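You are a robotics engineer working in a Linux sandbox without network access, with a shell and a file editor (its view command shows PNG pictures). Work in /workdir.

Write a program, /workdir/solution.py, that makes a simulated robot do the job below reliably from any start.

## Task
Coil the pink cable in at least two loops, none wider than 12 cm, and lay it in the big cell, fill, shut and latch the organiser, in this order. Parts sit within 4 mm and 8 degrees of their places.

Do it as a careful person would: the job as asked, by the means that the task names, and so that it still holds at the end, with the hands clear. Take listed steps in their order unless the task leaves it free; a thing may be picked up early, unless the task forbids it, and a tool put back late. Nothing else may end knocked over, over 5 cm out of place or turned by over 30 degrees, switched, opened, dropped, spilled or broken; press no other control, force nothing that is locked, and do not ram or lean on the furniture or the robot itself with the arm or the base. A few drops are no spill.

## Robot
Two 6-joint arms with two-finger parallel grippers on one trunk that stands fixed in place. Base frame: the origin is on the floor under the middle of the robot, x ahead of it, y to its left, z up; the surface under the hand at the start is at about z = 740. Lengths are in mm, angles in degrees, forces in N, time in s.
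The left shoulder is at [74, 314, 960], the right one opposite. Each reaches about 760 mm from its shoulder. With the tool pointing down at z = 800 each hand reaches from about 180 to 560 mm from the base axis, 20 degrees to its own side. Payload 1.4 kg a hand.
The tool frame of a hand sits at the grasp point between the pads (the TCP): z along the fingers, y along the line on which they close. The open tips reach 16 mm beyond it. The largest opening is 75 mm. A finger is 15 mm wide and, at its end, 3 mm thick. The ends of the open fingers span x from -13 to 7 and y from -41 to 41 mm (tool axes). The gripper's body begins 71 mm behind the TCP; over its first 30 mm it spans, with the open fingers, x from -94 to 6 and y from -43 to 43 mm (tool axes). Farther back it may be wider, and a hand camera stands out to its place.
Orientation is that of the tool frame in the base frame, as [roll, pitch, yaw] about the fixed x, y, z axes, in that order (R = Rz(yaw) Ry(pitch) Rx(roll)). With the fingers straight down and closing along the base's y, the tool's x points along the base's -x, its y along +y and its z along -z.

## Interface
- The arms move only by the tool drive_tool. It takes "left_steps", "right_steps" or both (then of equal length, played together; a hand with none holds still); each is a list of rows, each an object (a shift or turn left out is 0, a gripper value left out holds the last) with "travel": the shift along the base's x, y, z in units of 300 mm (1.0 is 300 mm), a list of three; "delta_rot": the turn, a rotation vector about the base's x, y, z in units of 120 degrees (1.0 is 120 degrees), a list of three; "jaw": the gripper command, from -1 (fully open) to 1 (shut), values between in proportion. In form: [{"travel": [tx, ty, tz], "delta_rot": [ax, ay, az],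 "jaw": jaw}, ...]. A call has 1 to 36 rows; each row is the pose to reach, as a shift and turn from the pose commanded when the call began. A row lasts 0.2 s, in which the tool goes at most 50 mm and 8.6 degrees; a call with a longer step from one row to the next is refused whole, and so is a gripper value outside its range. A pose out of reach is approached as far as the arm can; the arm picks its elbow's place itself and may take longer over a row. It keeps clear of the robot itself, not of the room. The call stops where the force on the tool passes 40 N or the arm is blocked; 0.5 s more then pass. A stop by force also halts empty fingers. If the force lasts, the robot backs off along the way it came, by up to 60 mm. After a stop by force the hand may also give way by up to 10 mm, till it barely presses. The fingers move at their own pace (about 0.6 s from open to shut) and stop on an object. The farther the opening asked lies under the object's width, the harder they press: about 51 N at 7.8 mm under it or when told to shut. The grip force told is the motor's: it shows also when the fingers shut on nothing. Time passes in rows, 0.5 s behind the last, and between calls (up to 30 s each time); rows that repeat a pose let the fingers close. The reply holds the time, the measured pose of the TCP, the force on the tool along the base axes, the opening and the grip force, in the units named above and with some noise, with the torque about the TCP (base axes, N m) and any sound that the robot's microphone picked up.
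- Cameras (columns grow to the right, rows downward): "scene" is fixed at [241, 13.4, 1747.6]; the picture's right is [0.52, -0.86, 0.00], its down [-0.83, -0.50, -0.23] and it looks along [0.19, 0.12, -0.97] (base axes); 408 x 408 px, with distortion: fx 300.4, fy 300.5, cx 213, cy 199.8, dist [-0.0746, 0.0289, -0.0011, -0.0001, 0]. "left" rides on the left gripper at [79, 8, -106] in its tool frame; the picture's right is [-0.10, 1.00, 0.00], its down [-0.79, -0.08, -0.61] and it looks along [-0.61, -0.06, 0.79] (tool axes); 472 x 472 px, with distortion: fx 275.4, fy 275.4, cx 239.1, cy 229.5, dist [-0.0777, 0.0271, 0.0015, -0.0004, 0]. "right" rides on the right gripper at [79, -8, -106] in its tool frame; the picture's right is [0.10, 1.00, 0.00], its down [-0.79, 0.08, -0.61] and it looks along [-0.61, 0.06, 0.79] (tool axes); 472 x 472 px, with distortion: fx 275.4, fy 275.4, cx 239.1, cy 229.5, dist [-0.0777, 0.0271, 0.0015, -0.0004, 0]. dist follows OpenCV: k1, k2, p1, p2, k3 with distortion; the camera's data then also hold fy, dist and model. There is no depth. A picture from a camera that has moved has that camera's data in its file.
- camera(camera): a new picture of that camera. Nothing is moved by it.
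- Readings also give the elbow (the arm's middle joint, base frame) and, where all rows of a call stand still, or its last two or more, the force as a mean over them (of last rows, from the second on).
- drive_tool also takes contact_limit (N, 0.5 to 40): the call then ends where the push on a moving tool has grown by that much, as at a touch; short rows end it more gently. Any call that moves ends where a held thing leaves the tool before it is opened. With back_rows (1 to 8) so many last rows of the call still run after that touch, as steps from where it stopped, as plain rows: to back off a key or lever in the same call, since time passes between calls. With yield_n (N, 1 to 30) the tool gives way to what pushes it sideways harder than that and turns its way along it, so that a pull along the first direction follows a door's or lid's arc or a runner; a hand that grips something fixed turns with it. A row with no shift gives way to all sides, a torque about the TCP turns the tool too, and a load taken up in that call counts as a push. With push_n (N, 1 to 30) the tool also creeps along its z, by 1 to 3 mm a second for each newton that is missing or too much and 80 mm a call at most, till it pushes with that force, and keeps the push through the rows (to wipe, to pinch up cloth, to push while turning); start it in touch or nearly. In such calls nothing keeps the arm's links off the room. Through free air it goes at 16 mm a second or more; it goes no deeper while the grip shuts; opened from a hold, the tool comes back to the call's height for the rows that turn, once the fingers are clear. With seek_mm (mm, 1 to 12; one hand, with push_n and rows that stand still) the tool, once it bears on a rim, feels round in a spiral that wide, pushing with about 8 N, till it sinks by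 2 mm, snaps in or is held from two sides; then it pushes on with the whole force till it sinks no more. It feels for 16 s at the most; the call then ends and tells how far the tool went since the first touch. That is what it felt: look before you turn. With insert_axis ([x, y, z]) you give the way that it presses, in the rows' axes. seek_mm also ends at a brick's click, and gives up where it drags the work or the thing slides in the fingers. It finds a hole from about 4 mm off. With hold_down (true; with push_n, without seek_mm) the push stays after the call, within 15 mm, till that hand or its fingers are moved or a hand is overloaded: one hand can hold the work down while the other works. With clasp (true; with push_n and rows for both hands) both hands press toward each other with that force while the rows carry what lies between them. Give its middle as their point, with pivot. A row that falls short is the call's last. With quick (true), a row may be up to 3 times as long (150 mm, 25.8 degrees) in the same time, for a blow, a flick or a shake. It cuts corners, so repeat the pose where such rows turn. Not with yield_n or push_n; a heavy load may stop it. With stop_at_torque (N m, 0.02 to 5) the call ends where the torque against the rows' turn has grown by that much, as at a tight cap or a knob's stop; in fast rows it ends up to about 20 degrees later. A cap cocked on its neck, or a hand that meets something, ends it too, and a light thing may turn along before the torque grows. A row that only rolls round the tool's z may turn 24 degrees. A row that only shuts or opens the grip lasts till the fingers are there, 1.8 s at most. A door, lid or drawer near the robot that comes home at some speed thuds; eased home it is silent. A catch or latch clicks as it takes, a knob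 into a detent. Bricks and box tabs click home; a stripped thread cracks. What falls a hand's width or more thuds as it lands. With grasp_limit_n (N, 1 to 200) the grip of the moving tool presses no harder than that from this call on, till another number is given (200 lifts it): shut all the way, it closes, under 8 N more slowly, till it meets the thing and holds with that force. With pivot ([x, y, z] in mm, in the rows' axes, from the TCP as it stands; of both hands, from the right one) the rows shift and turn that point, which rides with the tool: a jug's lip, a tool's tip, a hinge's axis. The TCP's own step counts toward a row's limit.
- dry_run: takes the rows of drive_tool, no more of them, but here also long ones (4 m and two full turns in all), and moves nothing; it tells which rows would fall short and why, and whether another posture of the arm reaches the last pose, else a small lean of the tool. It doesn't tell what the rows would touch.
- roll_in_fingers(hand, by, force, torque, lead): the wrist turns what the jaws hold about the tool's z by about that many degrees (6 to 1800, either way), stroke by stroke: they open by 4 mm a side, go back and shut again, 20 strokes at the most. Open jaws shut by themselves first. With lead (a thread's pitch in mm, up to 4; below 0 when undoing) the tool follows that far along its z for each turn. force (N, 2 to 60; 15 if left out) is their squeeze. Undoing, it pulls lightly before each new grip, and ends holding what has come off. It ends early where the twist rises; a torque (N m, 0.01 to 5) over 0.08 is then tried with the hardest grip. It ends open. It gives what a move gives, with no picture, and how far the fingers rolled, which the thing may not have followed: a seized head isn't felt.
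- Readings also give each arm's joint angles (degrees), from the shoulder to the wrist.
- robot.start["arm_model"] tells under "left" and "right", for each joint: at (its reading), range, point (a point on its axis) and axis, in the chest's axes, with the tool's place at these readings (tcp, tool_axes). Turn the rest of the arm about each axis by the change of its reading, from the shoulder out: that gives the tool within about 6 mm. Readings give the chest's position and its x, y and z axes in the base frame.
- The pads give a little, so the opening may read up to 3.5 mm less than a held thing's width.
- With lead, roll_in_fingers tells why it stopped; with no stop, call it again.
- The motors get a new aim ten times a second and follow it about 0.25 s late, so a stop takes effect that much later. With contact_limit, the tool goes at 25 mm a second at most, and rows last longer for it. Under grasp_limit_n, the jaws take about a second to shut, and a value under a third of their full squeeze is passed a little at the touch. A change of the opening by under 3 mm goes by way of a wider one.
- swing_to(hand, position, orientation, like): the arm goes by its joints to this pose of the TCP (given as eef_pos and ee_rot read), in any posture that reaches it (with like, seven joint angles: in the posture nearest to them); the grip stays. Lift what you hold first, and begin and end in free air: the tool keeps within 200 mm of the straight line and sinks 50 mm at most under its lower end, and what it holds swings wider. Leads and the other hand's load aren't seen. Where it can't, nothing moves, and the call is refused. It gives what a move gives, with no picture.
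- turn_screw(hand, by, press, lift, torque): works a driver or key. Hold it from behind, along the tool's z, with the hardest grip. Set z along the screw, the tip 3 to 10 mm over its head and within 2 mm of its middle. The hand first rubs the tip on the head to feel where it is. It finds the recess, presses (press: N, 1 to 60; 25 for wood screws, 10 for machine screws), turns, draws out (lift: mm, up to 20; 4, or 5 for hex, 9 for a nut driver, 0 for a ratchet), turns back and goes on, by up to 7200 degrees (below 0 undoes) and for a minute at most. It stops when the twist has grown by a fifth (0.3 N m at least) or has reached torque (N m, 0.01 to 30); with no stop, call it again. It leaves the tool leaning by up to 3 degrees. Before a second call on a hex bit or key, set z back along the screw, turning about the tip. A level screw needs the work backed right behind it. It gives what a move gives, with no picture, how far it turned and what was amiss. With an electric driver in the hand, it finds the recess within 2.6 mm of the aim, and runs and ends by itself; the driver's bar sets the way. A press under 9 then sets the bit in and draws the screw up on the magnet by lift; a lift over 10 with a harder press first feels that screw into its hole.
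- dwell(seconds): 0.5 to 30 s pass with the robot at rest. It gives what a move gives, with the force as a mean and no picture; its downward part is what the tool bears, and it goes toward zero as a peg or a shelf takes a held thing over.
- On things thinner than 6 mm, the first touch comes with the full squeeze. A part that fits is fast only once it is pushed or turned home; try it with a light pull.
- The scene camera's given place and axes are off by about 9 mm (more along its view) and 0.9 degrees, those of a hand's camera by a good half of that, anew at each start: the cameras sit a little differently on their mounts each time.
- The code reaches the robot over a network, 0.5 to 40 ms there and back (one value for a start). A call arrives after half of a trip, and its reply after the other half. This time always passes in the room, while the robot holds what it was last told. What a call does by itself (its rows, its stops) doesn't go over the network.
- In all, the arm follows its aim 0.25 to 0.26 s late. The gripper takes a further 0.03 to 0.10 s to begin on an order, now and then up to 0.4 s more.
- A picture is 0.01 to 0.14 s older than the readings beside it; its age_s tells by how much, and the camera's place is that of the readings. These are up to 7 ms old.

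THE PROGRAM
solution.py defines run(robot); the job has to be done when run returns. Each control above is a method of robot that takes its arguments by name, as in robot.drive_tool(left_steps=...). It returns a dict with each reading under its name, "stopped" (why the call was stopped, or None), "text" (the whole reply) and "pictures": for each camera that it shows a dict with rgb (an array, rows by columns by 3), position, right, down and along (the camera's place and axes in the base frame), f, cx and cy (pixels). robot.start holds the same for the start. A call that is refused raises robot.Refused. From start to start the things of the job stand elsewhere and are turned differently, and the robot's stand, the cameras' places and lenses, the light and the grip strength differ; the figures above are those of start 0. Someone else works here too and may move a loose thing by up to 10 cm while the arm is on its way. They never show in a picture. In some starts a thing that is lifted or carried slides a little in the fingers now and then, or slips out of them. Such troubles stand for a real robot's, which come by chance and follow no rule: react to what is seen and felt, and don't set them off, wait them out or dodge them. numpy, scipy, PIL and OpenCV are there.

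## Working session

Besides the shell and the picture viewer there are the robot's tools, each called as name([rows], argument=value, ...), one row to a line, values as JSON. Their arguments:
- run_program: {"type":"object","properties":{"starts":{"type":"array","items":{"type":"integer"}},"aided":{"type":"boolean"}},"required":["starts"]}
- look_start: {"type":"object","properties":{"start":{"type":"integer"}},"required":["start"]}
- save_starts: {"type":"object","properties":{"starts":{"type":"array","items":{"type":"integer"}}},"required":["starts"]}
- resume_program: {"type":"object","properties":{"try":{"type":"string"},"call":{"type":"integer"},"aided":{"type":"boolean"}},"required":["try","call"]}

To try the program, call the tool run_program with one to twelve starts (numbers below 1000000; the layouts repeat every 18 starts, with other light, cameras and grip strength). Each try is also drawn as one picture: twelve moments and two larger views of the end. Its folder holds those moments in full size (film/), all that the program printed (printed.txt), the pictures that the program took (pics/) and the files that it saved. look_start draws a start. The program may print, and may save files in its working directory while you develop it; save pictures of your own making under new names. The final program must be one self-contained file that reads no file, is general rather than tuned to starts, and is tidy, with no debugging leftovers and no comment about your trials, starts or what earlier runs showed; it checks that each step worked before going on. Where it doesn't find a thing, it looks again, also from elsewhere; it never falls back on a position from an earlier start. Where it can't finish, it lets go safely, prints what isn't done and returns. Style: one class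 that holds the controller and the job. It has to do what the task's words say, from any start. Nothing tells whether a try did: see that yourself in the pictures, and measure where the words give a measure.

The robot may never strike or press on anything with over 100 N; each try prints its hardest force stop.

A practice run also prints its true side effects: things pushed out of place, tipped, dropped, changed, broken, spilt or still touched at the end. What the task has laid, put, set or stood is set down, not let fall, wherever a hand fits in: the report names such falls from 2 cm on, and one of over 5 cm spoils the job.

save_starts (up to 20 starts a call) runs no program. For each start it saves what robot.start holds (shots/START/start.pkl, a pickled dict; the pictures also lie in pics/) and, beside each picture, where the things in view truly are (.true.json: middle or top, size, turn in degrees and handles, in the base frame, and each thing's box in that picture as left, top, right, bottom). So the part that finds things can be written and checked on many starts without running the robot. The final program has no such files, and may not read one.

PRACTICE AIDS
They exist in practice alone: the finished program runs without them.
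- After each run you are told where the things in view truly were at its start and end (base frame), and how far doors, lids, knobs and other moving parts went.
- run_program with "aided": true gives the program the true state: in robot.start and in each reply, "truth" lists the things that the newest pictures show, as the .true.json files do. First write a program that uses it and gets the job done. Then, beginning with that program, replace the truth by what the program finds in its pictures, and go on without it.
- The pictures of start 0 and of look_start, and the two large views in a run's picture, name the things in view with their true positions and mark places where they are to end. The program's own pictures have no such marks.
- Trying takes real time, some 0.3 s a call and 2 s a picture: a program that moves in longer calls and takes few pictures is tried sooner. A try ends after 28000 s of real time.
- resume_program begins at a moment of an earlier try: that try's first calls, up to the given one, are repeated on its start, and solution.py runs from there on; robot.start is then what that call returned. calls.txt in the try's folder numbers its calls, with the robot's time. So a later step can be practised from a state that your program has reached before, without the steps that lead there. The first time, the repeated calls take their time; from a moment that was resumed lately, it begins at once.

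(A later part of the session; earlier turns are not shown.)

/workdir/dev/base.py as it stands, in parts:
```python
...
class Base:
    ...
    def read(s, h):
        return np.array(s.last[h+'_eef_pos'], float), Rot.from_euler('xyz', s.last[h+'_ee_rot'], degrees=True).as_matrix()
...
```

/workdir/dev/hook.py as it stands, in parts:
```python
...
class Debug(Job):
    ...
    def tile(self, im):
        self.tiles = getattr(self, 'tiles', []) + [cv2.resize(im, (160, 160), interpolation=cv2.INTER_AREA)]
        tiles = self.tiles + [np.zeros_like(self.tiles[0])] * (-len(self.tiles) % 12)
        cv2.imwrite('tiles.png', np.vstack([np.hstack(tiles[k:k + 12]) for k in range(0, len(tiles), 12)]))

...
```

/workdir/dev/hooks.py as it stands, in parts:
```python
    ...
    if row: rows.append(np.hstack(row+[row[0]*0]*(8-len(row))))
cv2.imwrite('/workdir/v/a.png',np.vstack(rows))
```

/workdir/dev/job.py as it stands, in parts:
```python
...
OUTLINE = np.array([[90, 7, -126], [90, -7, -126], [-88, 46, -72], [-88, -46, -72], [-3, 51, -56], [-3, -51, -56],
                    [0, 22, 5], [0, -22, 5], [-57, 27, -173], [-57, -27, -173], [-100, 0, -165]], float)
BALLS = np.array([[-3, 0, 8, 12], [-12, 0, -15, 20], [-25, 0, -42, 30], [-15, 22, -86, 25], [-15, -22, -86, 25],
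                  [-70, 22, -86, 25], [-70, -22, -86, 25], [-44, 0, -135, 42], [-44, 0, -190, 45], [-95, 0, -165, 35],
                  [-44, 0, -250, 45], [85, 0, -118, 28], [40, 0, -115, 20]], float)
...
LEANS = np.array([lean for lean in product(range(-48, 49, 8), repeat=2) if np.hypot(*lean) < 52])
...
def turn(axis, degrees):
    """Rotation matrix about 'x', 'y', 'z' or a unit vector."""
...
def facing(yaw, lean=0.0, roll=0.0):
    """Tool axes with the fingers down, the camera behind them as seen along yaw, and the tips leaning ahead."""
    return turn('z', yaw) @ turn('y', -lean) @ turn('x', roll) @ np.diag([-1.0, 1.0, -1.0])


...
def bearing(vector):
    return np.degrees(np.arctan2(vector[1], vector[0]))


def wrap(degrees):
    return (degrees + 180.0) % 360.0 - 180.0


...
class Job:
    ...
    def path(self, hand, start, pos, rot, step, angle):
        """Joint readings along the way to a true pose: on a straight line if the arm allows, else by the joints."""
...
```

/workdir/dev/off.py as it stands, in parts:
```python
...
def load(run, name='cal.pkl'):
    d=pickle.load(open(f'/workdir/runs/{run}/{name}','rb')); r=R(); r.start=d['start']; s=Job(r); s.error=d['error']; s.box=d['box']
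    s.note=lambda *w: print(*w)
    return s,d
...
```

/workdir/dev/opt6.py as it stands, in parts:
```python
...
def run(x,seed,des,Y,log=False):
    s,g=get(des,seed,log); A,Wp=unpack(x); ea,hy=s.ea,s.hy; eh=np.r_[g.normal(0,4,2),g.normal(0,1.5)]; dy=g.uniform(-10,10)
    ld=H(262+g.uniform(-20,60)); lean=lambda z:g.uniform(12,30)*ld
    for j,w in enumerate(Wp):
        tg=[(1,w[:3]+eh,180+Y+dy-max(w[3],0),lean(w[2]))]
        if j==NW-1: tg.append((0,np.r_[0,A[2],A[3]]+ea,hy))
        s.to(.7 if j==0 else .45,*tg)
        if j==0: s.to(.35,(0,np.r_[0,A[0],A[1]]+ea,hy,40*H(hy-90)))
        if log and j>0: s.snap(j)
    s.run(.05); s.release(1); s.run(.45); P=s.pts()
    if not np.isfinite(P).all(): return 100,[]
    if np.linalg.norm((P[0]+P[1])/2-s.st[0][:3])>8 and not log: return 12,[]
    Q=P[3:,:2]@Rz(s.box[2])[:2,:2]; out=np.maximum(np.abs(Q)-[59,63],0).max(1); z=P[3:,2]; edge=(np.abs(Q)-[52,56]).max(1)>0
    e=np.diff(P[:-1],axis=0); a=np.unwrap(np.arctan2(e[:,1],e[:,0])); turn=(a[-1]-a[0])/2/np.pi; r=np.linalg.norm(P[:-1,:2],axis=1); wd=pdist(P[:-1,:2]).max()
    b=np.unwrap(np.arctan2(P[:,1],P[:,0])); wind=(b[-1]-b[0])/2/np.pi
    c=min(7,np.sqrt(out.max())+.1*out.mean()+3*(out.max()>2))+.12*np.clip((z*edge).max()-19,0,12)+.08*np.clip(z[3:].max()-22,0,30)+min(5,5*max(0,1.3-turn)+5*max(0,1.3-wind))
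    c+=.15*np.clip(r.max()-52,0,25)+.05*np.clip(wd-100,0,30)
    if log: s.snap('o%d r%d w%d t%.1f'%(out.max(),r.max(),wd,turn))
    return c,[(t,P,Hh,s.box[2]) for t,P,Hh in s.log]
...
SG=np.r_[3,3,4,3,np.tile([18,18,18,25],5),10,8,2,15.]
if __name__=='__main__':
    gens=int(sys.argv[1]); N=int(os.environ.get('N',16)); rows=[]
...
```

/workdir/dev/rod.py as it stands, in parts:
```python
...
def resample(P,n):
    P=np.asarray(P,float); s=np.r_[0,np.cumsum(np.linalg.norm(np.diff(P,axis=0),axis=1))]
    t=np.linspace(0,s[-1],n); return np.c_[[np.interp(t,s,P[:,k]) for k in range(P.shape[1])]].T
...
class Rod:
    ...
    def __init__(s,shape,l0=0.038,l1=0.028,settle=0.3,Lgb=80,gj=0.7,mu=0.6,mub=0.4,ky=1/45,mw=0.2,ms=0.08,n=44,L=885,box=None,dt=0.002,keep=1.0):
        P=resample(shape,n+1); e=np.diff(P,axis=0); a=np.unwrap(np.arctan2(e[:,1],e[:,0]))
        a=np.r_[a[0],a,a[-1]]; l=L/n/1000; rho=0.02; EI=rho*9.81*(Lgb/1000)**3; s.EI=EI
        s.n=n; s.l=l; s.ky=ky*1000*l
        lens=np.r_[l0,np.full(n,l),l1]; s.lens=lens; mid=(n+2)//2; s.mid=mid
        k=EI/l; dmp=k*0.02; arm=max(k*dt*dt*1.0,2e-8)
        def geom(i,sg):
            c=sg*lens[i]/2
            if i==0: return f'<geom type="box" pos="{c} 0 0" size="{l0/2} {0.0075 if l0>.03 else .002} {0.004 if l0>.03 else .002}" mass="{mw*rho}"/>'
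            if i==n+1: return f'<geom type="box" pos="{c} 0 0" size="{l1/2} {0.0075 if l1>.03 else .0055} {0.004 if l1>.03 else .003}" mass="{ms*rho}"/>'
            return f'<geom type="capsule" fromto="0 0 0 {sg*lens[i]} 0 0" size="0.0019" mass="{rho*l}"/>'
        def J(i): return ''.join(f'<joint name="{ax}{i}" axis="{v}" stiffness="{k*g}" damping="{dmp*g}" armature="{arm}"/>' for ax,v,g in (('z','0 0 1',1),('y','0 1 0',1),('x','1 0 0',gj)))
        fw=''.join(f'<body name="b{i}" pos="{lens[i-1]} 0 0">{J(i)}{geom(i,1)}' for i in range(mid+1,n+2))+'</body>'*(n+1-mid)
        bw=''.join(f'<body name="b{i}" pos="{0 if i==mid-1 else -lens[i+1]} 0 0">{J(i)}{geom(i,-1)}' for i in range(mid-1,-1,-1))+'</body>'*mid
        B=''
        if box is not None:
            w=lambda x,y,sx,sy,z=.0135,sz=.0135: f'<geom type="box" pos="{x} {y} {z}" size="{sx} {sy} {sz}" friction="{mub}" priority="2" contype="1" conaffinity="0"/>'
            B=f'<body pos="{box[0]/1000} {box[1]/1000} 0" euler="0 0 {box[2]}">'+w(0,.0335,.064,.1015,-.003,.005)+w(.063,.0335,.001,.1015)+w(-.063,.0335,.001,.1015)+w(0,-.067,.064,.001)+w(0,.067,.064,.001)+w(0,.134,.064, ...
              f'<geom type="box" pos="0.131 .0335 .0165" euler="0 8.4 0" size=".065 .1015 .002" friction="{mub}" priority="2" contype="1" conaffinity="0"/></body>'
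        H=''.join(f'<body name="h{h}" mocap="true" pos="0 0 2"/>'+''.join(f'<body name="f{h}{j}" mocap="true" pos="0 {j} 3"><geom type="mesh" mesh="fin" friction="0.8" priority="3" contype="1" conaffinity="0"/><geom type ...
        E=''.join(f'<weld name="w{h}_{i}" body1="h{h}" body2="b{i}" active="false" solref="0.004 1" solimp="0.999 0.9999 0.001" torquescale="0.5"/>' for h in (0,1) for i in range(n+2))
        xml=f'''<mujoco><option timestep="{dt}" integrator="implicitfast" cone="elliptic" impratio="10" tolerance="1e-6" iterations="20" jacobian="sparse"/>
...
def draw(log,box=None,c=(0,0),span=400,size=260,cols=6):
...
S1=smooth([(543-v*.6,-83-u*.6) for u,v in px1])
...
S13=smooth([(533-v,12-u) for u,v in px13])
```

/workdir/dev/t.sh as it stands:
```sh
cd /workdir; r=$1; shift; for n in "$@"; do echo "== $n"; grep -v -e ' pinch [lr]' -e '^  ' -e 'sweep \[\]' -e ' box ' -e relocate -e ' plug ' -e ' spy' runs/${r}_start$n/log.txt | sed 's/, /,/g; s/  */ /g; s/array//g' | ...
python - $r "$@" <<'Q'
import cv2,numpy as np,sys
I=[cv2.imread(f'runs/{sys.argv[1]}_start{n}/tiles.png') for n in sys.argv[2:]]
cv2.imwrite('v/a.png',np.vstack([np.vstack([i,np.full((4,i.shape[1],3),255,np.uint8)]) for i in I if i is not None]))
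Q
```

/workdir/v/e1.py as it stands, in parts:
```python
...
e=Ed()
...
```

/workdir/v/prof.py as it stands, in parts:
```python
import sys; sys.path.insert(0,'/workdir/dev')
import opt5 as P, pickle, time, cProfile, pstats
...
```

```bash
mkdir -p /workdir/v6 && cd /workdir && cat > dev/m6.py <<'Q'
"""Whole-lay model in the base frame (cell centre at the origin), rolling pinches."""
import sys,time,pickle,os; sys.path.insert(0,'/workdir/dev')
import numpy as np, mujoco, cv2
from scipy.spatial.transform import Rotation as Rot
from scipy.spatial.distance import pdist
from multiprocessing import Pool
from rod import S1,S13,resample,draw
import job as J
H=J.heading; DT=.004; SEG=18.
def memory(k):
    P=resample((S1,S13)[k],89); a=np.unwrap(np.arctan2(*np.diff(P,axis=0).T[::-1])); return np.r_[0,np.cumsum(np.diff(a))]   # heading along the cable, wide -> small
class M:
    """chain of bodies 0..N-1 from the wide end to the small end; root = anchor segment. a,b: segments on either side (plug included)."""
    def __init__(s,g,la,lb,boxyaw):
        s.na=na=int(round(la/SEG)); s.nb=nb=int(round(lb/SEG)); l=s.l=SEG/1000
        Lgb=98*g.uniform(.92,1.08); gj=g.uniform(.7,1.1); mu=g.uniform(.5,.8); mub=g.uniform(.4,.8); s.ky=g.uniform(.9,1.1)/50*SEG
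        rho=.02; k=rho*9.81*(Lgb/1000)**3/l; dmp=k*.02; arm=max(k*DT*DT,2e-8)
        def Jn(i): return ''.join(f'<joint name="{ax}{i}" axis="{v}" stiffness="{k*q}" damping="{dmp*q}" armature="{arm}"/>' for ax,v,q in (('z','0 0 1',1),('y','0 1 0',1),('x','1 0 0',gj)))
        cap=lambda a,b:f'<geom type="capsule" fromto="{a} 0 0 {b} 0 0" size="0.0019" mass="{rho*l}"/>'
        def half(n,sg,name):
            if not n: return ''
            pl,w,h,ms=(.028,.0055,.003,.07) if sg>0 else (.038,.0075,.004,.15)
            x=''.join(f'<body name="{name}{i}" pos="{sg*(l if i else l/2)} 0 0">{Jn(name+str(i))}'+(cap(0,sg*l) if i<n else f'<geom type="box" pos="{sg*pl/2} 0 0" size="{pl/2} {w} {h}" mass="{ms*rho}"/>') for i in range(n+1))
            return x+'</body>'*(n+1)
        w=lambda x,y,sx,sy,z=.0135,sz=.0135: f'<geom type="box" pos="{x} {y} {z}" size="{sx} {sy} {sz}" friction="{mub}" priority="2" contype="1" conaffinity="0"/>'
        B=f'<body euler="0 0 {boxyaw}">'+w(0,.0335,.064,.1015,-.003,.005)+w(.063,.0335,.001,.1015)+w(-.063,.0335,.001,.1015)+w(0,-.067,.064,.001)+w(0,.067,.064,.001)+w(0,.134,.064,.001)+w(0,.1,.001,.033)+w(.031,.1,.028,.028,.012,.01)+\
          f'<geom type="box" pos="0.131 .0335 .0165" euler="0 8.4 0" size=".065 .1015 .002" friction="{mub}" priority="2" contype="1" conaffinity="0"/></body>'
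        d0,d1=10**g.uniform(-3.3,-1.5),10**g.uniform(-4,-2.6)
        Hn=''.join(f'<body name="h{h}" mocap="true" pos="0 0 2"><body name="r{h}"><joint name="roll{h}" axis="1 0 0" damping="{(d0,d1,d1)[h]}" armature="2e-6"/><inertial pos="0 0 0" mass=".001" diaginertia="1e-7 1e-7 1e-7"/></body></body>'
            +''.join(f'<body name="f{h}{j}" mocap="true" pos="0 {j} 3"><geom type="mesh" mesh="fin" friction="0.8" priority="3" contype="1" conaffinity="0"/></body>' for j in (0,1)) for h in (0,1))
        E='<weld name="w0" body1="r0" body2="m" active="false" solref="0.008 1" solimp="0.999 0.9999 0.001" torquescale="0.5"/><weld name="w1" body1="r1" body2="m" active="false" solref="0.008 1" solimp="0.999 0.9999 0.001" torquescale="0.5"/>'
        xml=f'''<mujoco><option timestep="{DT}" integrator="implicitfast" cone="elliptic" impratio="10" tolerance="1e-6" iterations="15" jacobian="sparse"/>
<asset><mesh name="fin" scale=".001 .001 .001" vertex="-7 -1.5 0 -7 1.5 0 8 -1.5 0 8 1.5 0 -7 -2 87 -7 2 87 70 -2 87 70 2 87"/></asset><default><geom friction="{mu}" solref="0.008 1" solimp="0.97 0.995 0.001"/></default>
<worldbody><geom type="plane" size="2 2 .1" priority="1" contype="1" conaffinity="0"/>{B}<body name="m"><freejoint/>{cap(-l/2,l/2)}{half(na,-1,'a')}{half(nb,1,'b')}</body>{Hn}</worldbody><equality>{E}</equality></mujoco>'''
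        s.m=m=mujoco.MjModel.from_xml_string(xml); s.d=mujoco.MjData(m); s.boxyaw=boxyaw
        s.bid={sg:np.array([m.body(f'{c}{i}').id for i in range(n+1)] if n else [],int) for sg,c,n in ((-1,'a',na),(1,'b',nb))}
        s.q={sg:np.array([m.joint(f'z{c}{i}').qposadr[0] for i in range(n+1)] if n else [],int) for sg,c,n in ((-1,'a',na),(1,'b',nb))}
        s.qz=np.r_[s.q[-1],s.q[1]]; s.root=m.body('m').id; s.st=[None,None]; s.flip=[0,0]; s.log=[]
    def line(s,sg):
        b=s.bid[sg]
        if not len(b): return np.zeros((0,3))
        X=s.d.xpos[b]; return 1000*np.vstack([X,X[-1]+sg*s.d.xmat[b[-1]].reshape(3,3)[:,0]*(.028 if sg>0 else .038)])
    def pts(s): return np.vstack([s.line(-1)[::-1],s.line(1)])
    def natural(s,g,sg,kinks,size=80):
        """rest angles in the coil's sense, from the anchor out"""
        n=len(s.q[sg]); hd=memory(g.integers(2)); hd=hd if sg>0 else -hd[::-1]
        at=885-SEG*np.arange(n,-1,-1)+SEG/2; mem=np.clip(np.diff(np.interp(at,np.linspace(0,885,len(hd)),hd)),-s.ky,s.ky)+g.normal(0,.04,n)
        mem[-5:]=np.radians([-5,-8,-12,-18,-8])*g.uniform(.5,1.5); out=g.normal(0,.04,n); mem[0]+=np.radians(g.uniform(10,30) if sg>0 else g.uniform(30,60))
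        for d in kinks:
            j=n-1-int(round((d+g.normal(0,4))/SEG)); a=np.radians(size+g.normal(0,10)); r=np.radians(g.normal(0,15)); mem[j]=a*np.cos(r); out[j]=a*np.sin(r)
        s.m.qpos_spring[s.q[sg]]=sg*mem; s.m.qpos_spring[s.q[sg]+1]=out; return mem
    def shape(s,sg,ang,rise=0.): 
        q=s.q[sg]; s.d.qpos[q]=sg*ang; s.d.qpos[q+1]=0; s.d.qpos[q+2]=0; s.d.qpos[q[0]+1]=-sg*rise
    def plastic(s):
        q,r=s.d.qpos,s.m.qpos_spring; z=s.qz; dz,dy=q[z]-r[z],q[z+1]-r[z+1]; f=np.maximum(0,1-s.ky/(np.hypot(dz,dy)+1e-9)); r[z]+=f*dz; r[z+1]+=f*dy
    def frames(s,h,S):
        R=Rot.from_rotvec(np.radians(np.c_[-S[:,5],S[:,4],0*S[:,0]]))*Rot.from_euler('z',S[:,3:4],degrees=True); F=R*Rot.from_euler('z',s.flip[h],degrees=True)
        P=np.stack([S[:,:3],S[:,:3]+F.apply([0,4.2,-3]),S[:,:3]+F.apply([0,-4.2,-3])],1)/1000; q,f=R.as_quat()[:,[3,0,1,2]],F.as_quat()[:,[3,0,1,2]]
        return P,np.stack([q,f,f],1)
    def take(s,h,body,c,yaw,flip):
        s.flip[h]=flip; s.st[h]=np.r_[c,yaw,0,0]; P,Q=s.frames(h,s.st[h][None]); s.d.mocap_pos[3*h:3*h+3]=P[0]; s.d.mocap_quat[3*h:3*h+3]=Q[0]; s.d.qpos[s.m.joint(f'roll{h}').qposadr[0]]=0
        R=J.turn('z',yaw); Rb=s.d.xmat[body].reshape(3,3); m=s.m; m.eq_obj2id[h]=body
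        m.eq_data[h,:3]=Rb.T@(c/1000-s.d.xpos[body]); m.eq_data[h,3:6]=0; m.eq_data[h,6:10]=Rot.from_matrix(R.T@Rb).as_quat()[[3,0,1,2]]; s.d.eq_active[h]=1
    def release(s,h): s.d.eq_active[h]=0; s.d.mocap_pos[3*h+1:3*h+3,2]=3; s.st[h]=None
    def to(s,T,*tg):
        n=max(1,int(round(T/DT/2))); u=np.arange(1,n+1)[:,None]/n; A=[]
        for h,st in tg: A.append((slice(3*h,3*h+3),*s.frames(h,s.st[h]+(np.array(st,float)-s.st[h])*u))); s.st[h]=np.array(st,float)
        m,d=s.m,s.d
        for k in range(n):
            for sl,P,Q in A: d.mocap_pos[sl]=P[k]; d.mocap_quat[sl]=Q[k]
            mujoco.mj_step(m,d,2)
            if k%4==0: s.plastic()
    def snap(s,t=''): s.log.append((t,s.pts(),[None if h is None else h[:3].copy() for h in s.st]))
LR=Rot.from_rotvec(np.radians(np.c_[-J.LEANS[:,1],J.LEANS[:,0],0*J.LEANS[:,0]])).as_matrix()
def lean_for(p,yaw,left,cx,wish):
    """least lean of the right hand that clears the platform and the left hand"""
    R=LR@J.facing(yaw); pos=p+[cx,0,740]-R@J.PAD; O=pos[:,None]+J.OUTLINE@R.transpose(0,2,1)
    g1=np.hypot(np.maximum(O[...,0]-143,0),np.maximum(np.abs(O[...,2]-827)-25,0)).min(1)-34
    Bl=pos[:,None]+J.BALLS[:,:3]@R.transpose(0,2,1); g2=(np.linalg.norm(Bl[:,:,None]-(left+[cx,0,740]),axis=3)-J.BALLS[:,3:]-J.BALLS[:,3]).min((1,2))
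    bad=np.maximum(8-g1,0)+np.maximum(20-g2,0); k=np.argmin(np.linalg.norm(J.LEANS-wish,axis=1)+bad*20); return J.LEANS[k]*1.,bad[k]
def left_balls(yaw,r,z):
    rot=J.turn(np.r_[H(yaw),0],-42)@J.facing(yaw,-12); return np.r_[r*H(yaw+90),z]-rot@J.PAD+J.BALLS[:,:3]@rot.T
def astate(yaw,r,z,ea): return np.r_[np.r_[r*H(yaw+90),z]+ea[:3],yaw+180+ea[3],40*H(yaw+90)+12*H(yaw)*0]
NW=6
LEN={1:455,-1:400}
def unpack(x): return x[0],x[1:5],x[5:].reshape(-1,4)
def preturn(s,g,sg,mem,i,yaw,turned=250):
    """the half as a plain arc in the air, ready to be gripped at segment i"""
    ang=mem.copy(); ang[:i+1]+=(np.radians(turned-40)-ang[:i+1].sum())/(i+1); s.shape(sg,ang,.12); mujoco.mj_forward(s.m,s.d)
    L=s.line(sg); c=(L[i]+L[i+1])/2; y=J.bearing(L[i+1]-L[i]); ref=yaw+90+90*sg+sg*(turned-40); y=ref+J.wrap(y-ref)
    s.take(1,s.bid[sg][i],c,y,180*(sg>0)); return y
def lay(s,g,sg,x,i,ea,log):
    yaw,A,W=unpack(x); eh=np.r_[g.normal(0,3,2),g.normal(0,1.5)]; dy=g.normal(0,4); cx=g.uniform(305,370) if not hasattr(s,'cx') else s.cx; base=yaw+90+90*sg; Rz=J.turn('z',yaw)[:2,:2]; pen=0; wish=np.array([0,-15.])+g.normal(0,4,2)
    lim=(708 if sg>0 else -427)+g.normal(0,7); lb=left_balls(yaw,*A[:2]); lean=wish; S=[]
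    for w in W[::-1]:
        hd=sg*min(sg*(base+sg*w[3]+dy),sg*lim); p=np.r_[Rz@[w[0]*sg,w[1]],w[2]]; lean,bad=lean_for(p,hd+180*(sg>0),lb,cx,.7*lean+.3*wish); pen+=.1*bad+.02*max(0,np.hypot(*lean)-34); S.append(np.r_[p+eh,hd,lean])
    for j,st in enumerate(S[::-1]):
        s.to(.75 if j==0 else .45,(1,st),*([(0,astate(yaw,*A[:2],ea))] if j==0 else []))
        if j==0: s.to(.3)
        if log: s.snap(j)
    s.to(.15,(0,astate(yaw,*A[2:],ea))); s.release(1); s.to(.4); return pen
def outside(s,P):
    Q=P[:,:2]@J.turn('z',s.boxyaw)[:2,:2]; return np.maximum(np.abs(Q)-[60,64],0).max(1),(np.abs(Q)-[52,56]).max(1)>0
def run(x,seed,sg,des,log=False):
    kinks,grip=des[:2]; g=np.random.default_rng(seed); L=(des[2] if len(des)>2 else LEN[sg])+g.uniform(-18,18); s=M(g,L*(sg<0),L*(sg>0),g.uniform(-25,25)); yaw,A,W=unpack(x)
    mem=s.natural(g,sg,kinks); ea=np.r_[g.normal(0,2.5,2),g.normal(0,1.5),g.normal(0,4)]; a0=astate(yaw,A[0],60,ea)
    s.d.qpos[:3]=a0[:3]/1000; s.d.qpos[3:7]=[np.cos(np.radians(a0[3]/2)),0,0,np.sin(np.radians(a0[3]/2))]; n=len(mem)-1; i=n-int(round((grip+g.normal(0,4))/SEG+.5)) if grip else n
    preturn(s,g,sg,mem,i,yaw); s.take(0,s.root,a0[:3],a0[3],180); s.st[0][4:]=0
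    pen=lay(s,g,sg,x,i,ea,log)
    if log: s.snap('free')
    s.to(.2,(0,astate(yaw,56,9,ea))); s.to(.25); P=s.line(sg)
    if not np.isfinite(P).all(): return 30,[],None
    out,edge=outside(s,P[2:]); z=P[2:,2]; e=np.diff(P[:-1],axis=0); a=np.unwrap(np.arctan2(e[:,1],e[:,0])); turn=sg*(a[-1]-a[0])/2/np.pi
    C=P[:,:2]-4*H(yaw+90); r=np.linalg.norm(C,axis=1); b=np.unwrap(np.arctan2(C[:,1],C[:,0])); wind=sg*(b[-1]-b[0])/2/np.pi; wd=pdist(P[:-1,:2]).max(); need=1.3*L/430
    c=min(7,np.sqrt(out.max())+.1*out.mean()+3*(out.max()>2))+.15*np.clip((z*edge).max()-17,0,12)+.08*np.clip(z[2:].max()-22,0,30)+min(5,4*max(0,need-.15-turn)+5*max(0,need-wind))
    c+=.1*np.clip(r[2:-1].max()-48,0,30)+.1*np.clip(wd-100,0,40)+.03*np.clip(r[-1]-55,0,30)+pen
    if log: s.snap('o%d r%d w%d t%.1f'%(out.max(),r[2:-1].max(),wd,turn))
    return c,[(t,P,Hh,s.boxyaw) for t,P,Hh in s.log],(out.max(),r[2:-1].max(),wd,turn,(z*edge).max(),pen)
def limits(x,sg):
    yaw,A,W=unpack(x); p=max(0,A[0]-56)+max(0,30-A[2])+.3*max(0,abs(yaw-18)-27)
    for r,z in (A[:2],A[2:]): p+=max(0,30-(z+(65-r)*1.11-9))+max(0,9-z)
    for w in W:
        p+=max(0,w[2]-250)*.2+max(0,np.hypot(w[0],w[1])-130)*.2+max(0,-w[0]*sg-np.interp(w[2],(50,110),(45,70)))*.3+max(0,w[0]*sg-90)*.3+max(0,(9 if np.hypot(w[0],w[1])<46 else 40)-w[2])*.5
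        p+=.1*max(0,w[3]-(sg*((708 if sg>0 else -427)-(yaw+90+90*sg))))
    p+=max(0,W[-1,2]-14)*.5+max(0,np.hypot(*W[-1,:2])-44)*.5+.1*max(0,260-W[0,3])
    return p*.3
def ev(a): return run(*a)[0]
def cma(x,sgm,sg,des,gens,pool,lam=16,ns=4,name='o'):
    n=len(x); mu=lam//2; w=np.log(mu+.5)-np.log(np.arange(1,mu+1)); w/=w.sum(); me=1/(w**2).sum()
    C=np.eye(n); pc=np.zeros(n); cc=4/(n+4); c1=2/((n+1.3)**2+me)*3; cm=3*2*(me-2+1/me)/((n+2)**2+me); g=np.random.default_rng(); sig=1; hist=[]
    for it in range(gens):
        B=np.linalg.cholesky(C); Z=g.standard_normal((lam//2,n))@B.T; Z=np.vstack([Z,-Z]); X=x+sig*Z*sgm; seeds=g.integers(10**6,size=ns)
        f=np.array(pool.map(ev,[(c,int(k),sg,des) for c in X for k in seeds],chunksize=ns)).reshape(lam,ns).mean(1); F=f+[limits(c,sg) for c in X]
        o=np.argsort(F)[:mu]; d=w@Z[o]; x=x+sig*d*sgm; pc=(1-cc)*pc+np.sqrt(cc*(2-cc)*me)*d
        C=(1-c1-cm)*C+c1*np.outer(pc,pc)+cm*(Z[o].T*w)@Z[o]; sig*=.975; hist.append(round(np.median(f),1)); pickle.dump(x,open(f'/workdir/v6/{name}.pkl','wb'))
    print(name,'median',*hist[::3],flush=True); return x
def report(x,sg,des,pool,name,N=40,rows=5):
    R=pool.starmap(run,[(x,k,sg,des,k<rows) for k in range(N)]); T=np.array([r[2] for r in R if r[2] is not None])
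    print(name,'cost %.2f in %d/%d low %d | r'%(np.mean([r[0] for r in R]),np.sum(T[:,0]<2),N,np.sum((T[:,0]<2)&(T[:,4]<25))),np.percentile(T[:,1],[10,50,90]).round(),'w',np.percentile(T[:,2],[10,50,90]).round(),'turn',np.percentile(T[:,3],[10,50,90]).round(2),'pen %.1f lim %.1f'%(T[:,5].mean(),limits(x,sg)))
    print('   ',np.round(x[:5]).astype(int).tolist(),np.round(x[5:]).reshape(-1,4).astype(int).tolist(),flush=True)
    im=np.vstack([draw([l[:3] for l in r[1]],box=np.array([0,0,r[1][0][3]]),span=240,size=130,cols=len(r[1])) for r in R[:rows]]); cv2.imwrite(f'/workdir/v6/{name}.png',im); return im
DES=dict(c=((45,130),80),k=((40,105),72),g=((40,105,170),72),h=((40,105,170),137),p=((45,115,185),14),q=((45,130),14),u=((40,100,160,220),130),w=((40,100,160,220),70),z=((45,115,185),0))
X0={1:np.r_[8,52,30,41,18,np.ravel([(-18,-41,224,301),(71,-49,177,412),(33,-26,96,445),(-37,-21,96,493),(-21,-15,32,507),(-35,-17,10,500)])]*1.,
    -1:np.r_[24,54,30,45,20,np.ravel([(-16,-70,228,263),(45,-58,179,346),(33,-33,94,390),(-25,5,105,446),(-35,10,38,448),(-42,10,10,443)])]*1.}
SG=np.r_[8,3,3,4,3,np.tile([16,16,16,22],5),10,8,2,15.]
if __name__=='__main__':
    gens=int(sys.argv[1]); ims=[]
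    with Pool(2) as pool:
        for name in sys.argv[2].split(','):
            sg=1 if name[0]=='B' else -1; des=DES[name[1]]; f=f'/workdir/v6/{name}.pkl'; f0=f'/workdir/v6/{name[0]}{os.environ.get("FROM","?")}.pkl'
            x=pickle.load(open(f,'rb')) if os.path.exists(f) else pickle.load(open(f0,'rb')) if os.path.exists(f0) else X0[sg]
            if gens: x=cma(x,SG*float(os.environ.get('S',1)),sg,des,gens,pool,name=name)
            ims.append(report(x,sg,des,pool,name))
    cv2.imwrite('/workdir/v/a.png',np.hstack(ims[:2]))
Q
export OMP_NUM_THREADS=1 OPENBLAS_NUM_THREADS=1; time python dev/m6.py 0 Bc,Ac
```

```text
Bc cost 13.02 in 19/40 low 16 | r [ 64.  72. 182.] w [113. 122. 196.] turn [0.14 1.32 1.42] pen 0.0 lim 0.0
    [8, 52, 30, 41, 18] [[-18, -41, 224, 301], [71, -49, 177, 412], [33, -26, 96, 445], [-37, -21, 96, 493], [-21, -15, 32, 507], [-35, -17, 10, 500]]
Ac cost 12.13 in 18/40 low 17 | r [ 56.  66. 108.] w [ 99. 114. 150.] turn [-0.05  1.13  1.92] pen 0.0 lim 0.0
    [24, 54, 30, 45, 20] [[-16, -70, 228, 263], [45, -58, 179, 346], [33, -33, 94, 390], [-25, 5, 105, 446], [-35, 10, 38, 448], [-42, 10, 10, 443]]WARNING: Nan, Inf or huge value in QACC at DOF 75. The simulation is unstable. Time = 0.7760.

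WARNING: Nan, Inf or huge value in QACC at DOF 66. The simulation is unstable. Time = 0.5280.

WARNING: Nan, Inf or huge value in QACC at DOF 3. The simulation is unstable. Time = 0.8080.

WARNING: Nan, Inf or huge value in QACC at DOF 2. The simulation is unstable. Time = 0.7840.

WARNING: Nan, Inf or huge value in QACC at DOF 9. The simulation is unstable. Time = 1.4240.

WARNING: Nan, Inf or huge value in QACC at DOF 6. The simulation is unstable. Time = 0.3360.

WARNING: Nan, Inf or huge value in QACC at DOF 3. The simulation is unstable. Time = 0.5040.

WARNING: Nan, Inf or huge value in QACC at DOF 14. The simulation is unstable. Time = 0.7320.

WARNING: Nan, Inf or huge value in QACC at DOF 42. The simulation is unstable. Time = 0.6280.

WARNING: Nan, Inf or huge value in QVEL at DOF 4. The simulation is unstable. Time = 0.0120.

WARNING: Nan, Inf or huge value in QACC at DOF 3. The simulation is unstable. Time = 0.0080.


real	0m22.482s
user	0m41.988s
sys	0m0.103s
```

View /workdir/v/a.png

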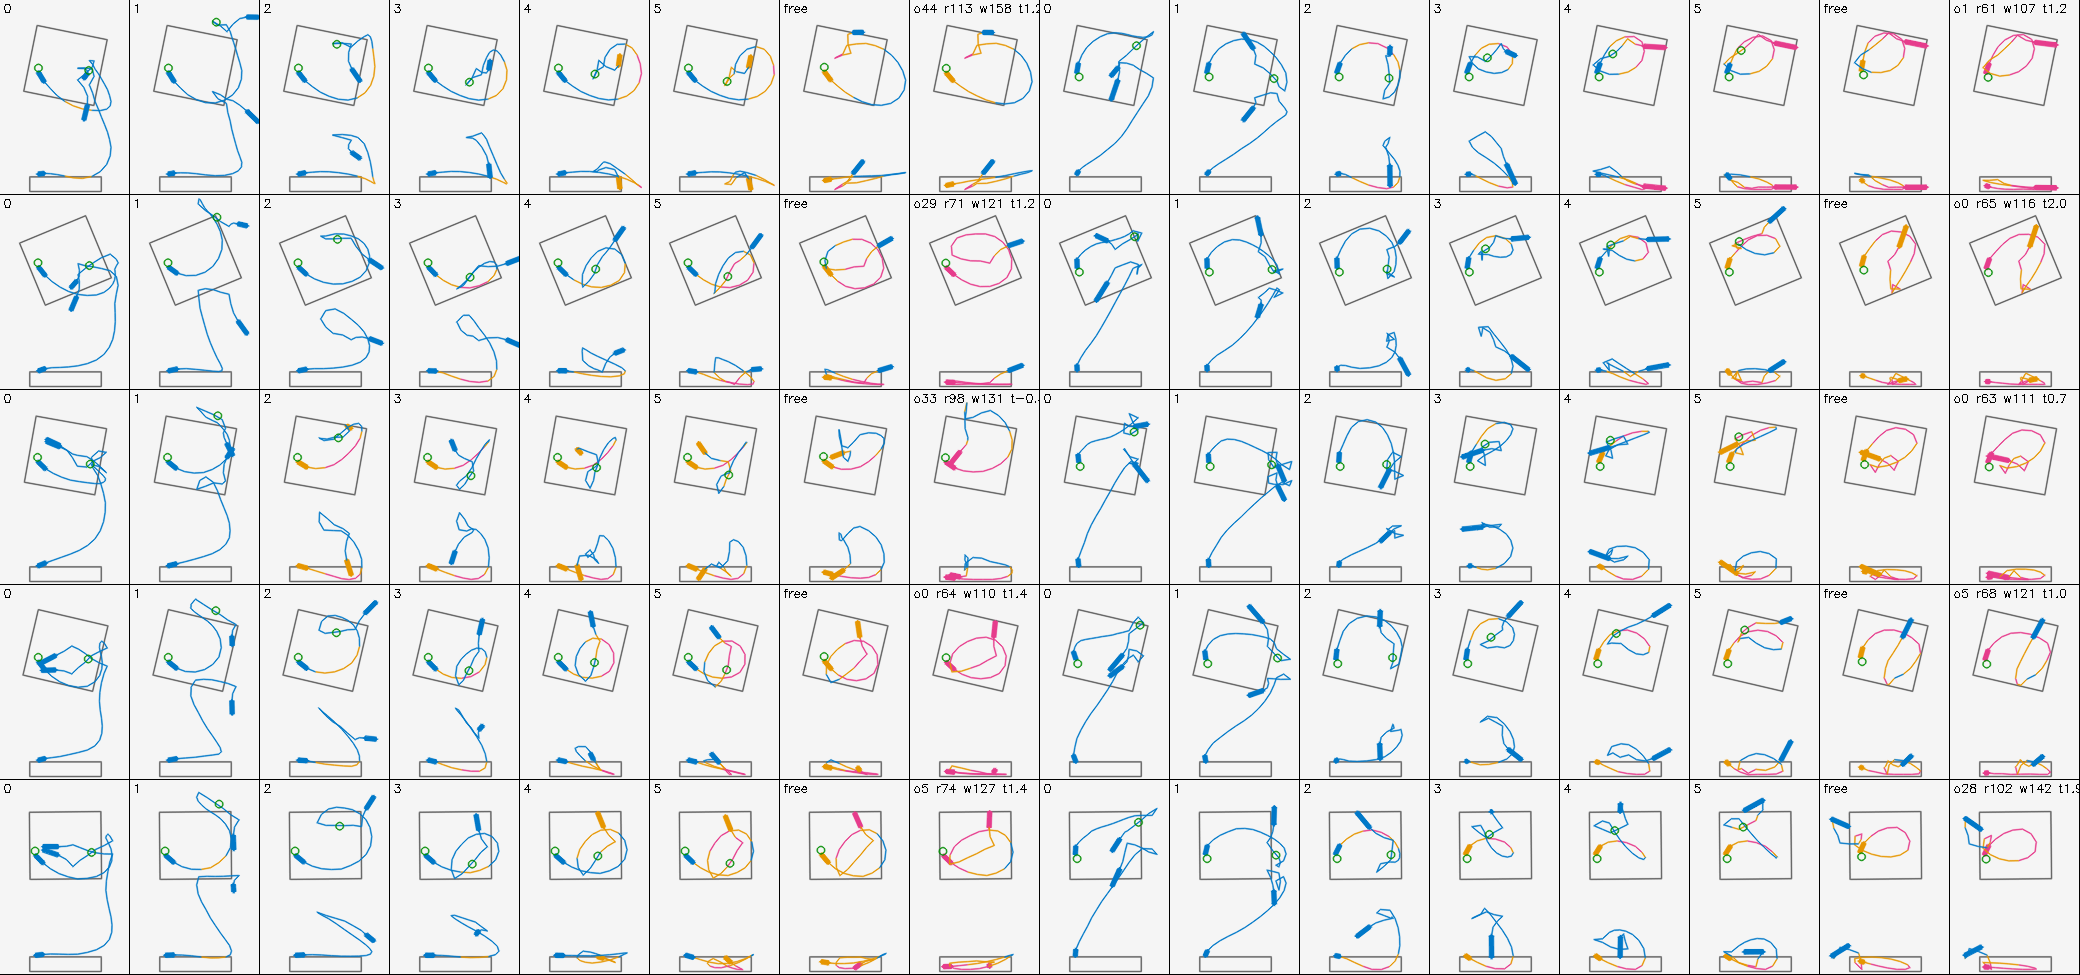

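```bash
cd /workdir && export OMP_NUM_THREADS=1 OPENBLAS_NUM_THREADS=1; cat > v/t6.py <<'Q'
import sys; sys.path.insert(0,'/workdir/dev')
import re,time,numpy as np
src=open('/workdir/dev/m6.py').read().split("if __name__")[0]
def tr(a):
    name,reps=a; t=src
    for x,y in reps: assert x in t,x; t=t.replace(x,y)
    t=t.replace("if k%4==0: s.plastic()","if k%4==0: s.plastic(); V.append(np.abs(d.qvel[s.qz]).max())")
    G=dict(V=[],__name__='x'); exec(t,G); bad=[]; t0=time.time()
    for k in range(12):
        G['V'].clear(); r=G['run'](G['X0'][1],k,1,G['DES']['c']); bad.append((round(np.max(G['V'][3:])),int(np.argmax(G['V'][3:]))))
    return name,round(time.time()-t0,1),bad
from multiprocessing import Pool
A=[('base',[]),('arm',[('armature="2e-6"','armature="5e-5"')]),('soft',[('solref="0.008 1" solimp="0.999 0.9999','solref="0.016 1" solimp="0.999 0.9999')]),
('nofin',[('contype="1" conaffinity="0"/></body>\' for j','contype="0" conaffinity="0"/></body>\' for j')]),('iter',[('iterations="15"','iterations="50"')]),('dt',[('DT=.004','DT=.002')])]
with Pool(2) as p:
    for r in p.map(tr,A): print(*r)
Q
python v/t6.py 2>&1 | grep -v -e WARN -e '^$'
```

```text
base 5.7 [(10, 39), (12, 18), (88, 22), (12, 20), (12, 10), (241, 21), (10, 0), (15, 19), (14, 1), (15, 11), (37, 18), (8, 106)]
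arm 6.0 [(8, 20), (10, 6), (87, 17), (10, 9), (14, 9), (37, 16), (10, 17), (12, 14), (18, 39), (12, 54), (16, 19), (8, 106)]
soft 6.0 [(20, 47), (23, 70), (19, 63), (23, 63), (52, 41), (38, 57), (49, 60), (21, 15), (47, 62), (24, 64), (22, 55), (19, 64)]
nofin 5.3 [(13, 95), (5, 106), (5, 1), (11, 106), (4, 106), (8, 1), (3, 1), (3, 75), (7, 106), (9, 106), (5, 106), (10, 106)]
iter 5.9 [(10, 39), (12, 18), (88, 22), (12, 20), (12, 10), (241, 21), (10, 0), (15, 19), (14, 1), (15, 11), (37, 18), (8, 106)]
dt 11.8 [(10, 118), (11, 38), (33, 43), (11, 45), (16, 42), (26, 43), (15, 4), (9, 4), (15, 12), (15, 110), (34, 45), (8, 213)]
```

```bash
cd /workdir && export OMP_NUM_THREADS=1 OPENBLAS_NUM_THREADS=1; python - <<'Q'
t=open('dev/m6.py').read()
t=t.replace('priority="3" contype="1" conaffinity="0"','priority="3" contype="{2<<h}" conaffinity="0"').replace('<default><geom friction="{mu}"','<default><geom conaffinity="7" friction="{mu}"').replace('armature="2e-6"','armature="1e-5"')
t=t.replace("m=s.m; m.eq_obj2id[h]=body","m=s.m; m.eq_obj2id[h]=body; order=list(s.bid[-1][::-1])+[s.root]+list(s.bid[1]); j=order.index(body)\n        for k,b in enumerate(order): q=m.body_geomadr[b]; m.geom_conaffinity[q]=m.body_conaffinity[b]=m.geom_conaffinity[q]&~(2<<h) if abs(k-j)<2 else m.geom_conaffinity[q]|(2<<h)")
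open('dev/m6.py','w').write(t)
Q
time python dev/m6.py 0 Bc,Ac 2>&1 | grep -v '^$'
```

```text
Bc cost 7.54 in 27/40 low 26 | r [64. 68. 74.] w [112. 116. 128.] turn [1.21 1.33 1.41] pen 0.0 lim 0.0
    [8, 52, 30, 41, 18] [[-18, -41, 224, 301], [71, -49, 177, 412], [33, -26, 96, 445], [-37, -21, 96, 493], [-21, -15, 32, 507], [-35, -17, 10, 500]]
Ac cost 6.84 in 29/40 low 23 | r [57. 62. 71.] w [104. 111. 120.] turn [1.1  1.19 1.26] pen 0.0 lim 0.0
    [24, 54, 30, 45, 20] [[-16, -70, 228, 263], [45, -58, 179, 346], [33, -33, 94, 390], [-25, 5, 105, 446], [-35, 10, 38, 448], [-42, 10, 10, 443]]
real	0m17.168s
user	0m33.192s
sys	0m0.100s
```

View /workdir/v/a.png

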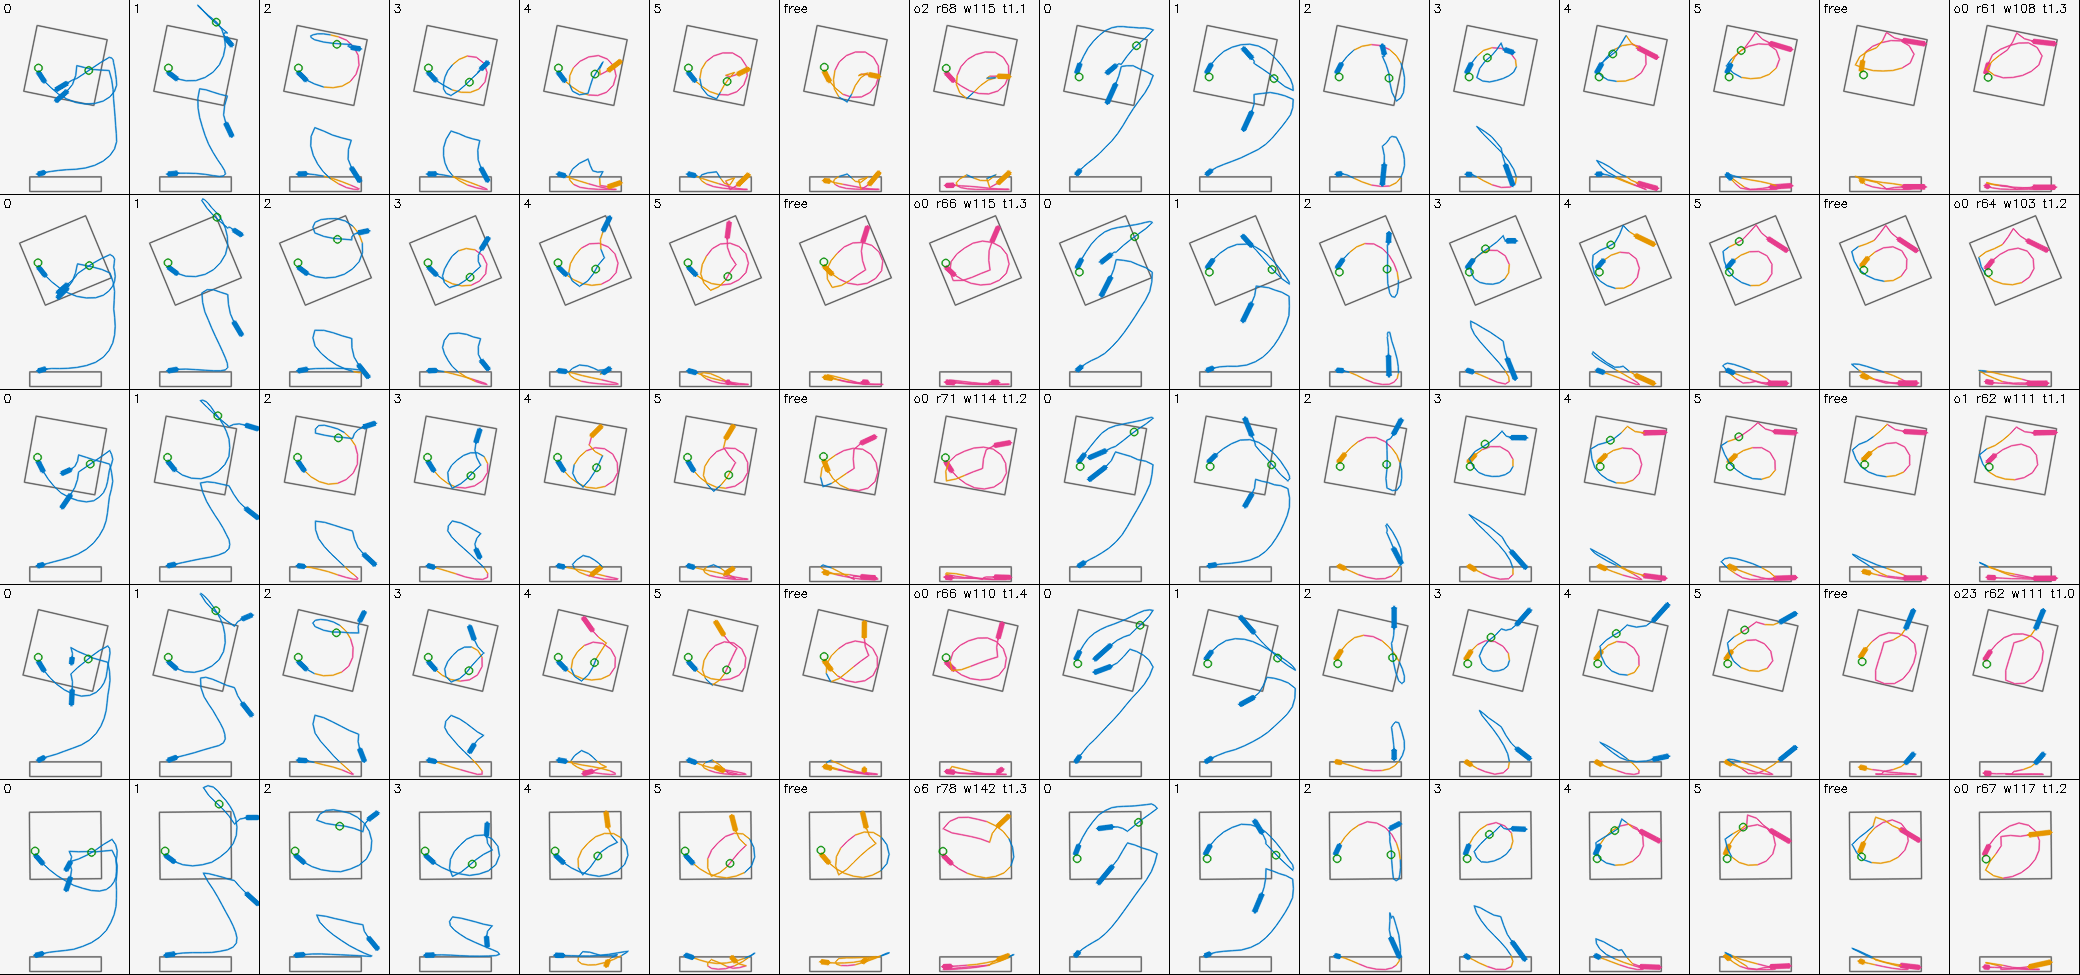

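```bash
cd /workdir && export OMP_NUM_THREADS=1 OPENBLAS_NUM_THREADS=1; nohup python dev/m6.py 10 Bg,Bp,Bh,Bz,Bu,Bk > v6/log1.txt 2>&1 &
cd /workdir; N=60 W=130 sh dev/t.sh 069 0 23 | head -90
```

```text
== 0
33.2 CAL {}
42.5 room 0 0
50.7 cable [ 586. -122.] 7 17 0 1
53.5 grip [ 587.5 -122.7 744. ] 7 (6.570279418084083,36,6.570279418084083)
82.8 cable [ 521. -108.] -67 19 0 1
85.2 left grip (0,([ -26.2,-162.5]),([ 91.,271., 0.]))
90.4 strand left [363.2 -62.6] 91 0.65 [364.2 -62.6 750.5]
97.3 holds left 10.8 66 1.7 51.3
115.7 cable [ 520. -106.] -63 20 0 0
118.1 left grip (0,([-2.3,-7.1]),([ 51., 51.,-12.]))
121.8 strand left [387.6 93. ] 51 0.73 [385.3 94.9 770.5]
129.1 holds left 10.0 51 1.4 50.9
133.6 strand right [ 517.5 -122.1] 63 0.41 [ 510. -114.2 758. ]
155.9 own -1 [ 132. -196.] 18.7 1.1 5.8
157.2 grip [521.4 -97.4 744. ] -70 (-70.40598237366761,0,-70.40598237366761)
169.9 STATE {'lengths': {-1: 400.0,1: 455.0}}
175.8 own 1 [ 13. -203.] 9.0 3.5 5.2
177.6 no tail
185.8 own 1 [ -13. -170.] 6.2 2.7 6.8
187.4 no tail
195.7 own 1 [ -15. -167.] 6.2 2.0 6.8
197.7 grip [374.9 -67.1 744. ] 130 (129.5535424179435,0,129.5535424179435)
209.1 straighten None
215.4 strand right [376.4 -66.2] -49 0.69 [374.1 -68.1 745.5]
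228.8 pull clear [374.1 -68.1 745.5]
242.4 no tail
255.1 no tail
263.8 own 1 [ -19. -160.] 6.2 3.3 6.8
265.8 grip [371.3 -60.4 744. ] 110 (109.9594153613219,0,109.9594153613219)
276.7 straighten None
283.4 strand right [369.7 -61. ] -65 0.67 [367.9 -61.8 745.5]
295.4 short: 46 []
298.9 short: 48 []
298.9 pull clear [367.9 -61.8 745.5]
308.8 own 1 [ -13. -172.] 6.2 3.0 6.8
310.5 no tail
318.9 own 1 [ -15. -168.] 5.3 2.4 7.2
320.5 no tail
329.0 own 1 [ -15. -168.] 5.3 2.3 7.2
331.1 grip [374.9 -67.4 744. ] 118 (117.64597536373866,0,117.64597536373866)
342.3 straighten None
349.0 strand right [378.6 -65.9] -61 0.67 [377.7 -66.4 745.5]
361.0 short: 45 []
364.4 short: 45 []
364.4 pull clear [377.7 -66.4 745.5]
364.4 Traceback (most recent call last):
<run_path>.Job.Failed: the end of the pink cable could not be gripped

== 23
40.3 CAL {}
71.1 room 64 0
91.8 room 0 0
99.9 cable [ 512. -176.] -15 16 0 1
102.7 grip [ 509.5 -177.5 744. ] -14 (-13.706805401627175,24,-13.706805401627175)
131.2 cable [ 498. -212.] -73 19 0 1
133.1 left grip (0,([ -69.9,-153.2]),([ 80.,260., 12.]))
138.1 strand left [ 249.2 -165.1] 80 0.71 [ 249.2 -165.1 753. ]
144.9 holds left 12.0 108 1.4 53.1
162.5 cable [ 502. -216.] 63 19 0 1
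164.4 left grip (-8,([-58.6,-48.3]),([-126.,-111., -12.]))
171.2 strand right [261.4 -60.6] -126 0.63 [262.3 -61.2 770.5]
182.3 holds left 8.2 27 0.0 37.3
184.7 short: 13 ['row 9 (row 9: the arm would meet the other arm; short by 8.0 mm and 1.0 degrees)']
186.3 strand right [ 508.1 -102.9] -109 0.59 [ 510.8 -104.3 743. ]
213.1 own -1 [ 169. -227.] 12.4 1.8 3.3
214.2 grip [ 486.6 -241.6 744. ] -63 (-63.338842308789424,0,-63.338842308789424)
226.7 STATE {'lengths': {-1: 392.0,1: 463.0}}
242.5 no tail
252.7 own 1 [ 48. -191.] 11.8 3.0 4.3
254.5 no tail
262.6 own 1 [ 48. -191.] 11.8 0.3 4.3
264.4 grip [ 367.7 -202.9 744. ] -2 (-1.8791226114524306,0,-1.8791226114524306)
273.3 straighten None
277.4 strand right [ 365.5 -200.1] -7 0.7 [ 365.3 -202.1 743. ]
289.4 pull clear [ 365.3 -202.1 743. ]
290.7 own 1 [ 120. -233.] 12.4 1.5 2.9
292.1 own 1 [ 126. -227.] 12.4 0.7 2.7
300.4 tail 52 [ 138. -168.] -64 yaw -64 0 30 1.6 bend -68
311.6 taut None 463
315.9 holds left 0.0 0 0.0 37.0
315.9 Traceback (most recent call last):
<run_path>.Job.Failed: the pink cable slipped from the left hand
```

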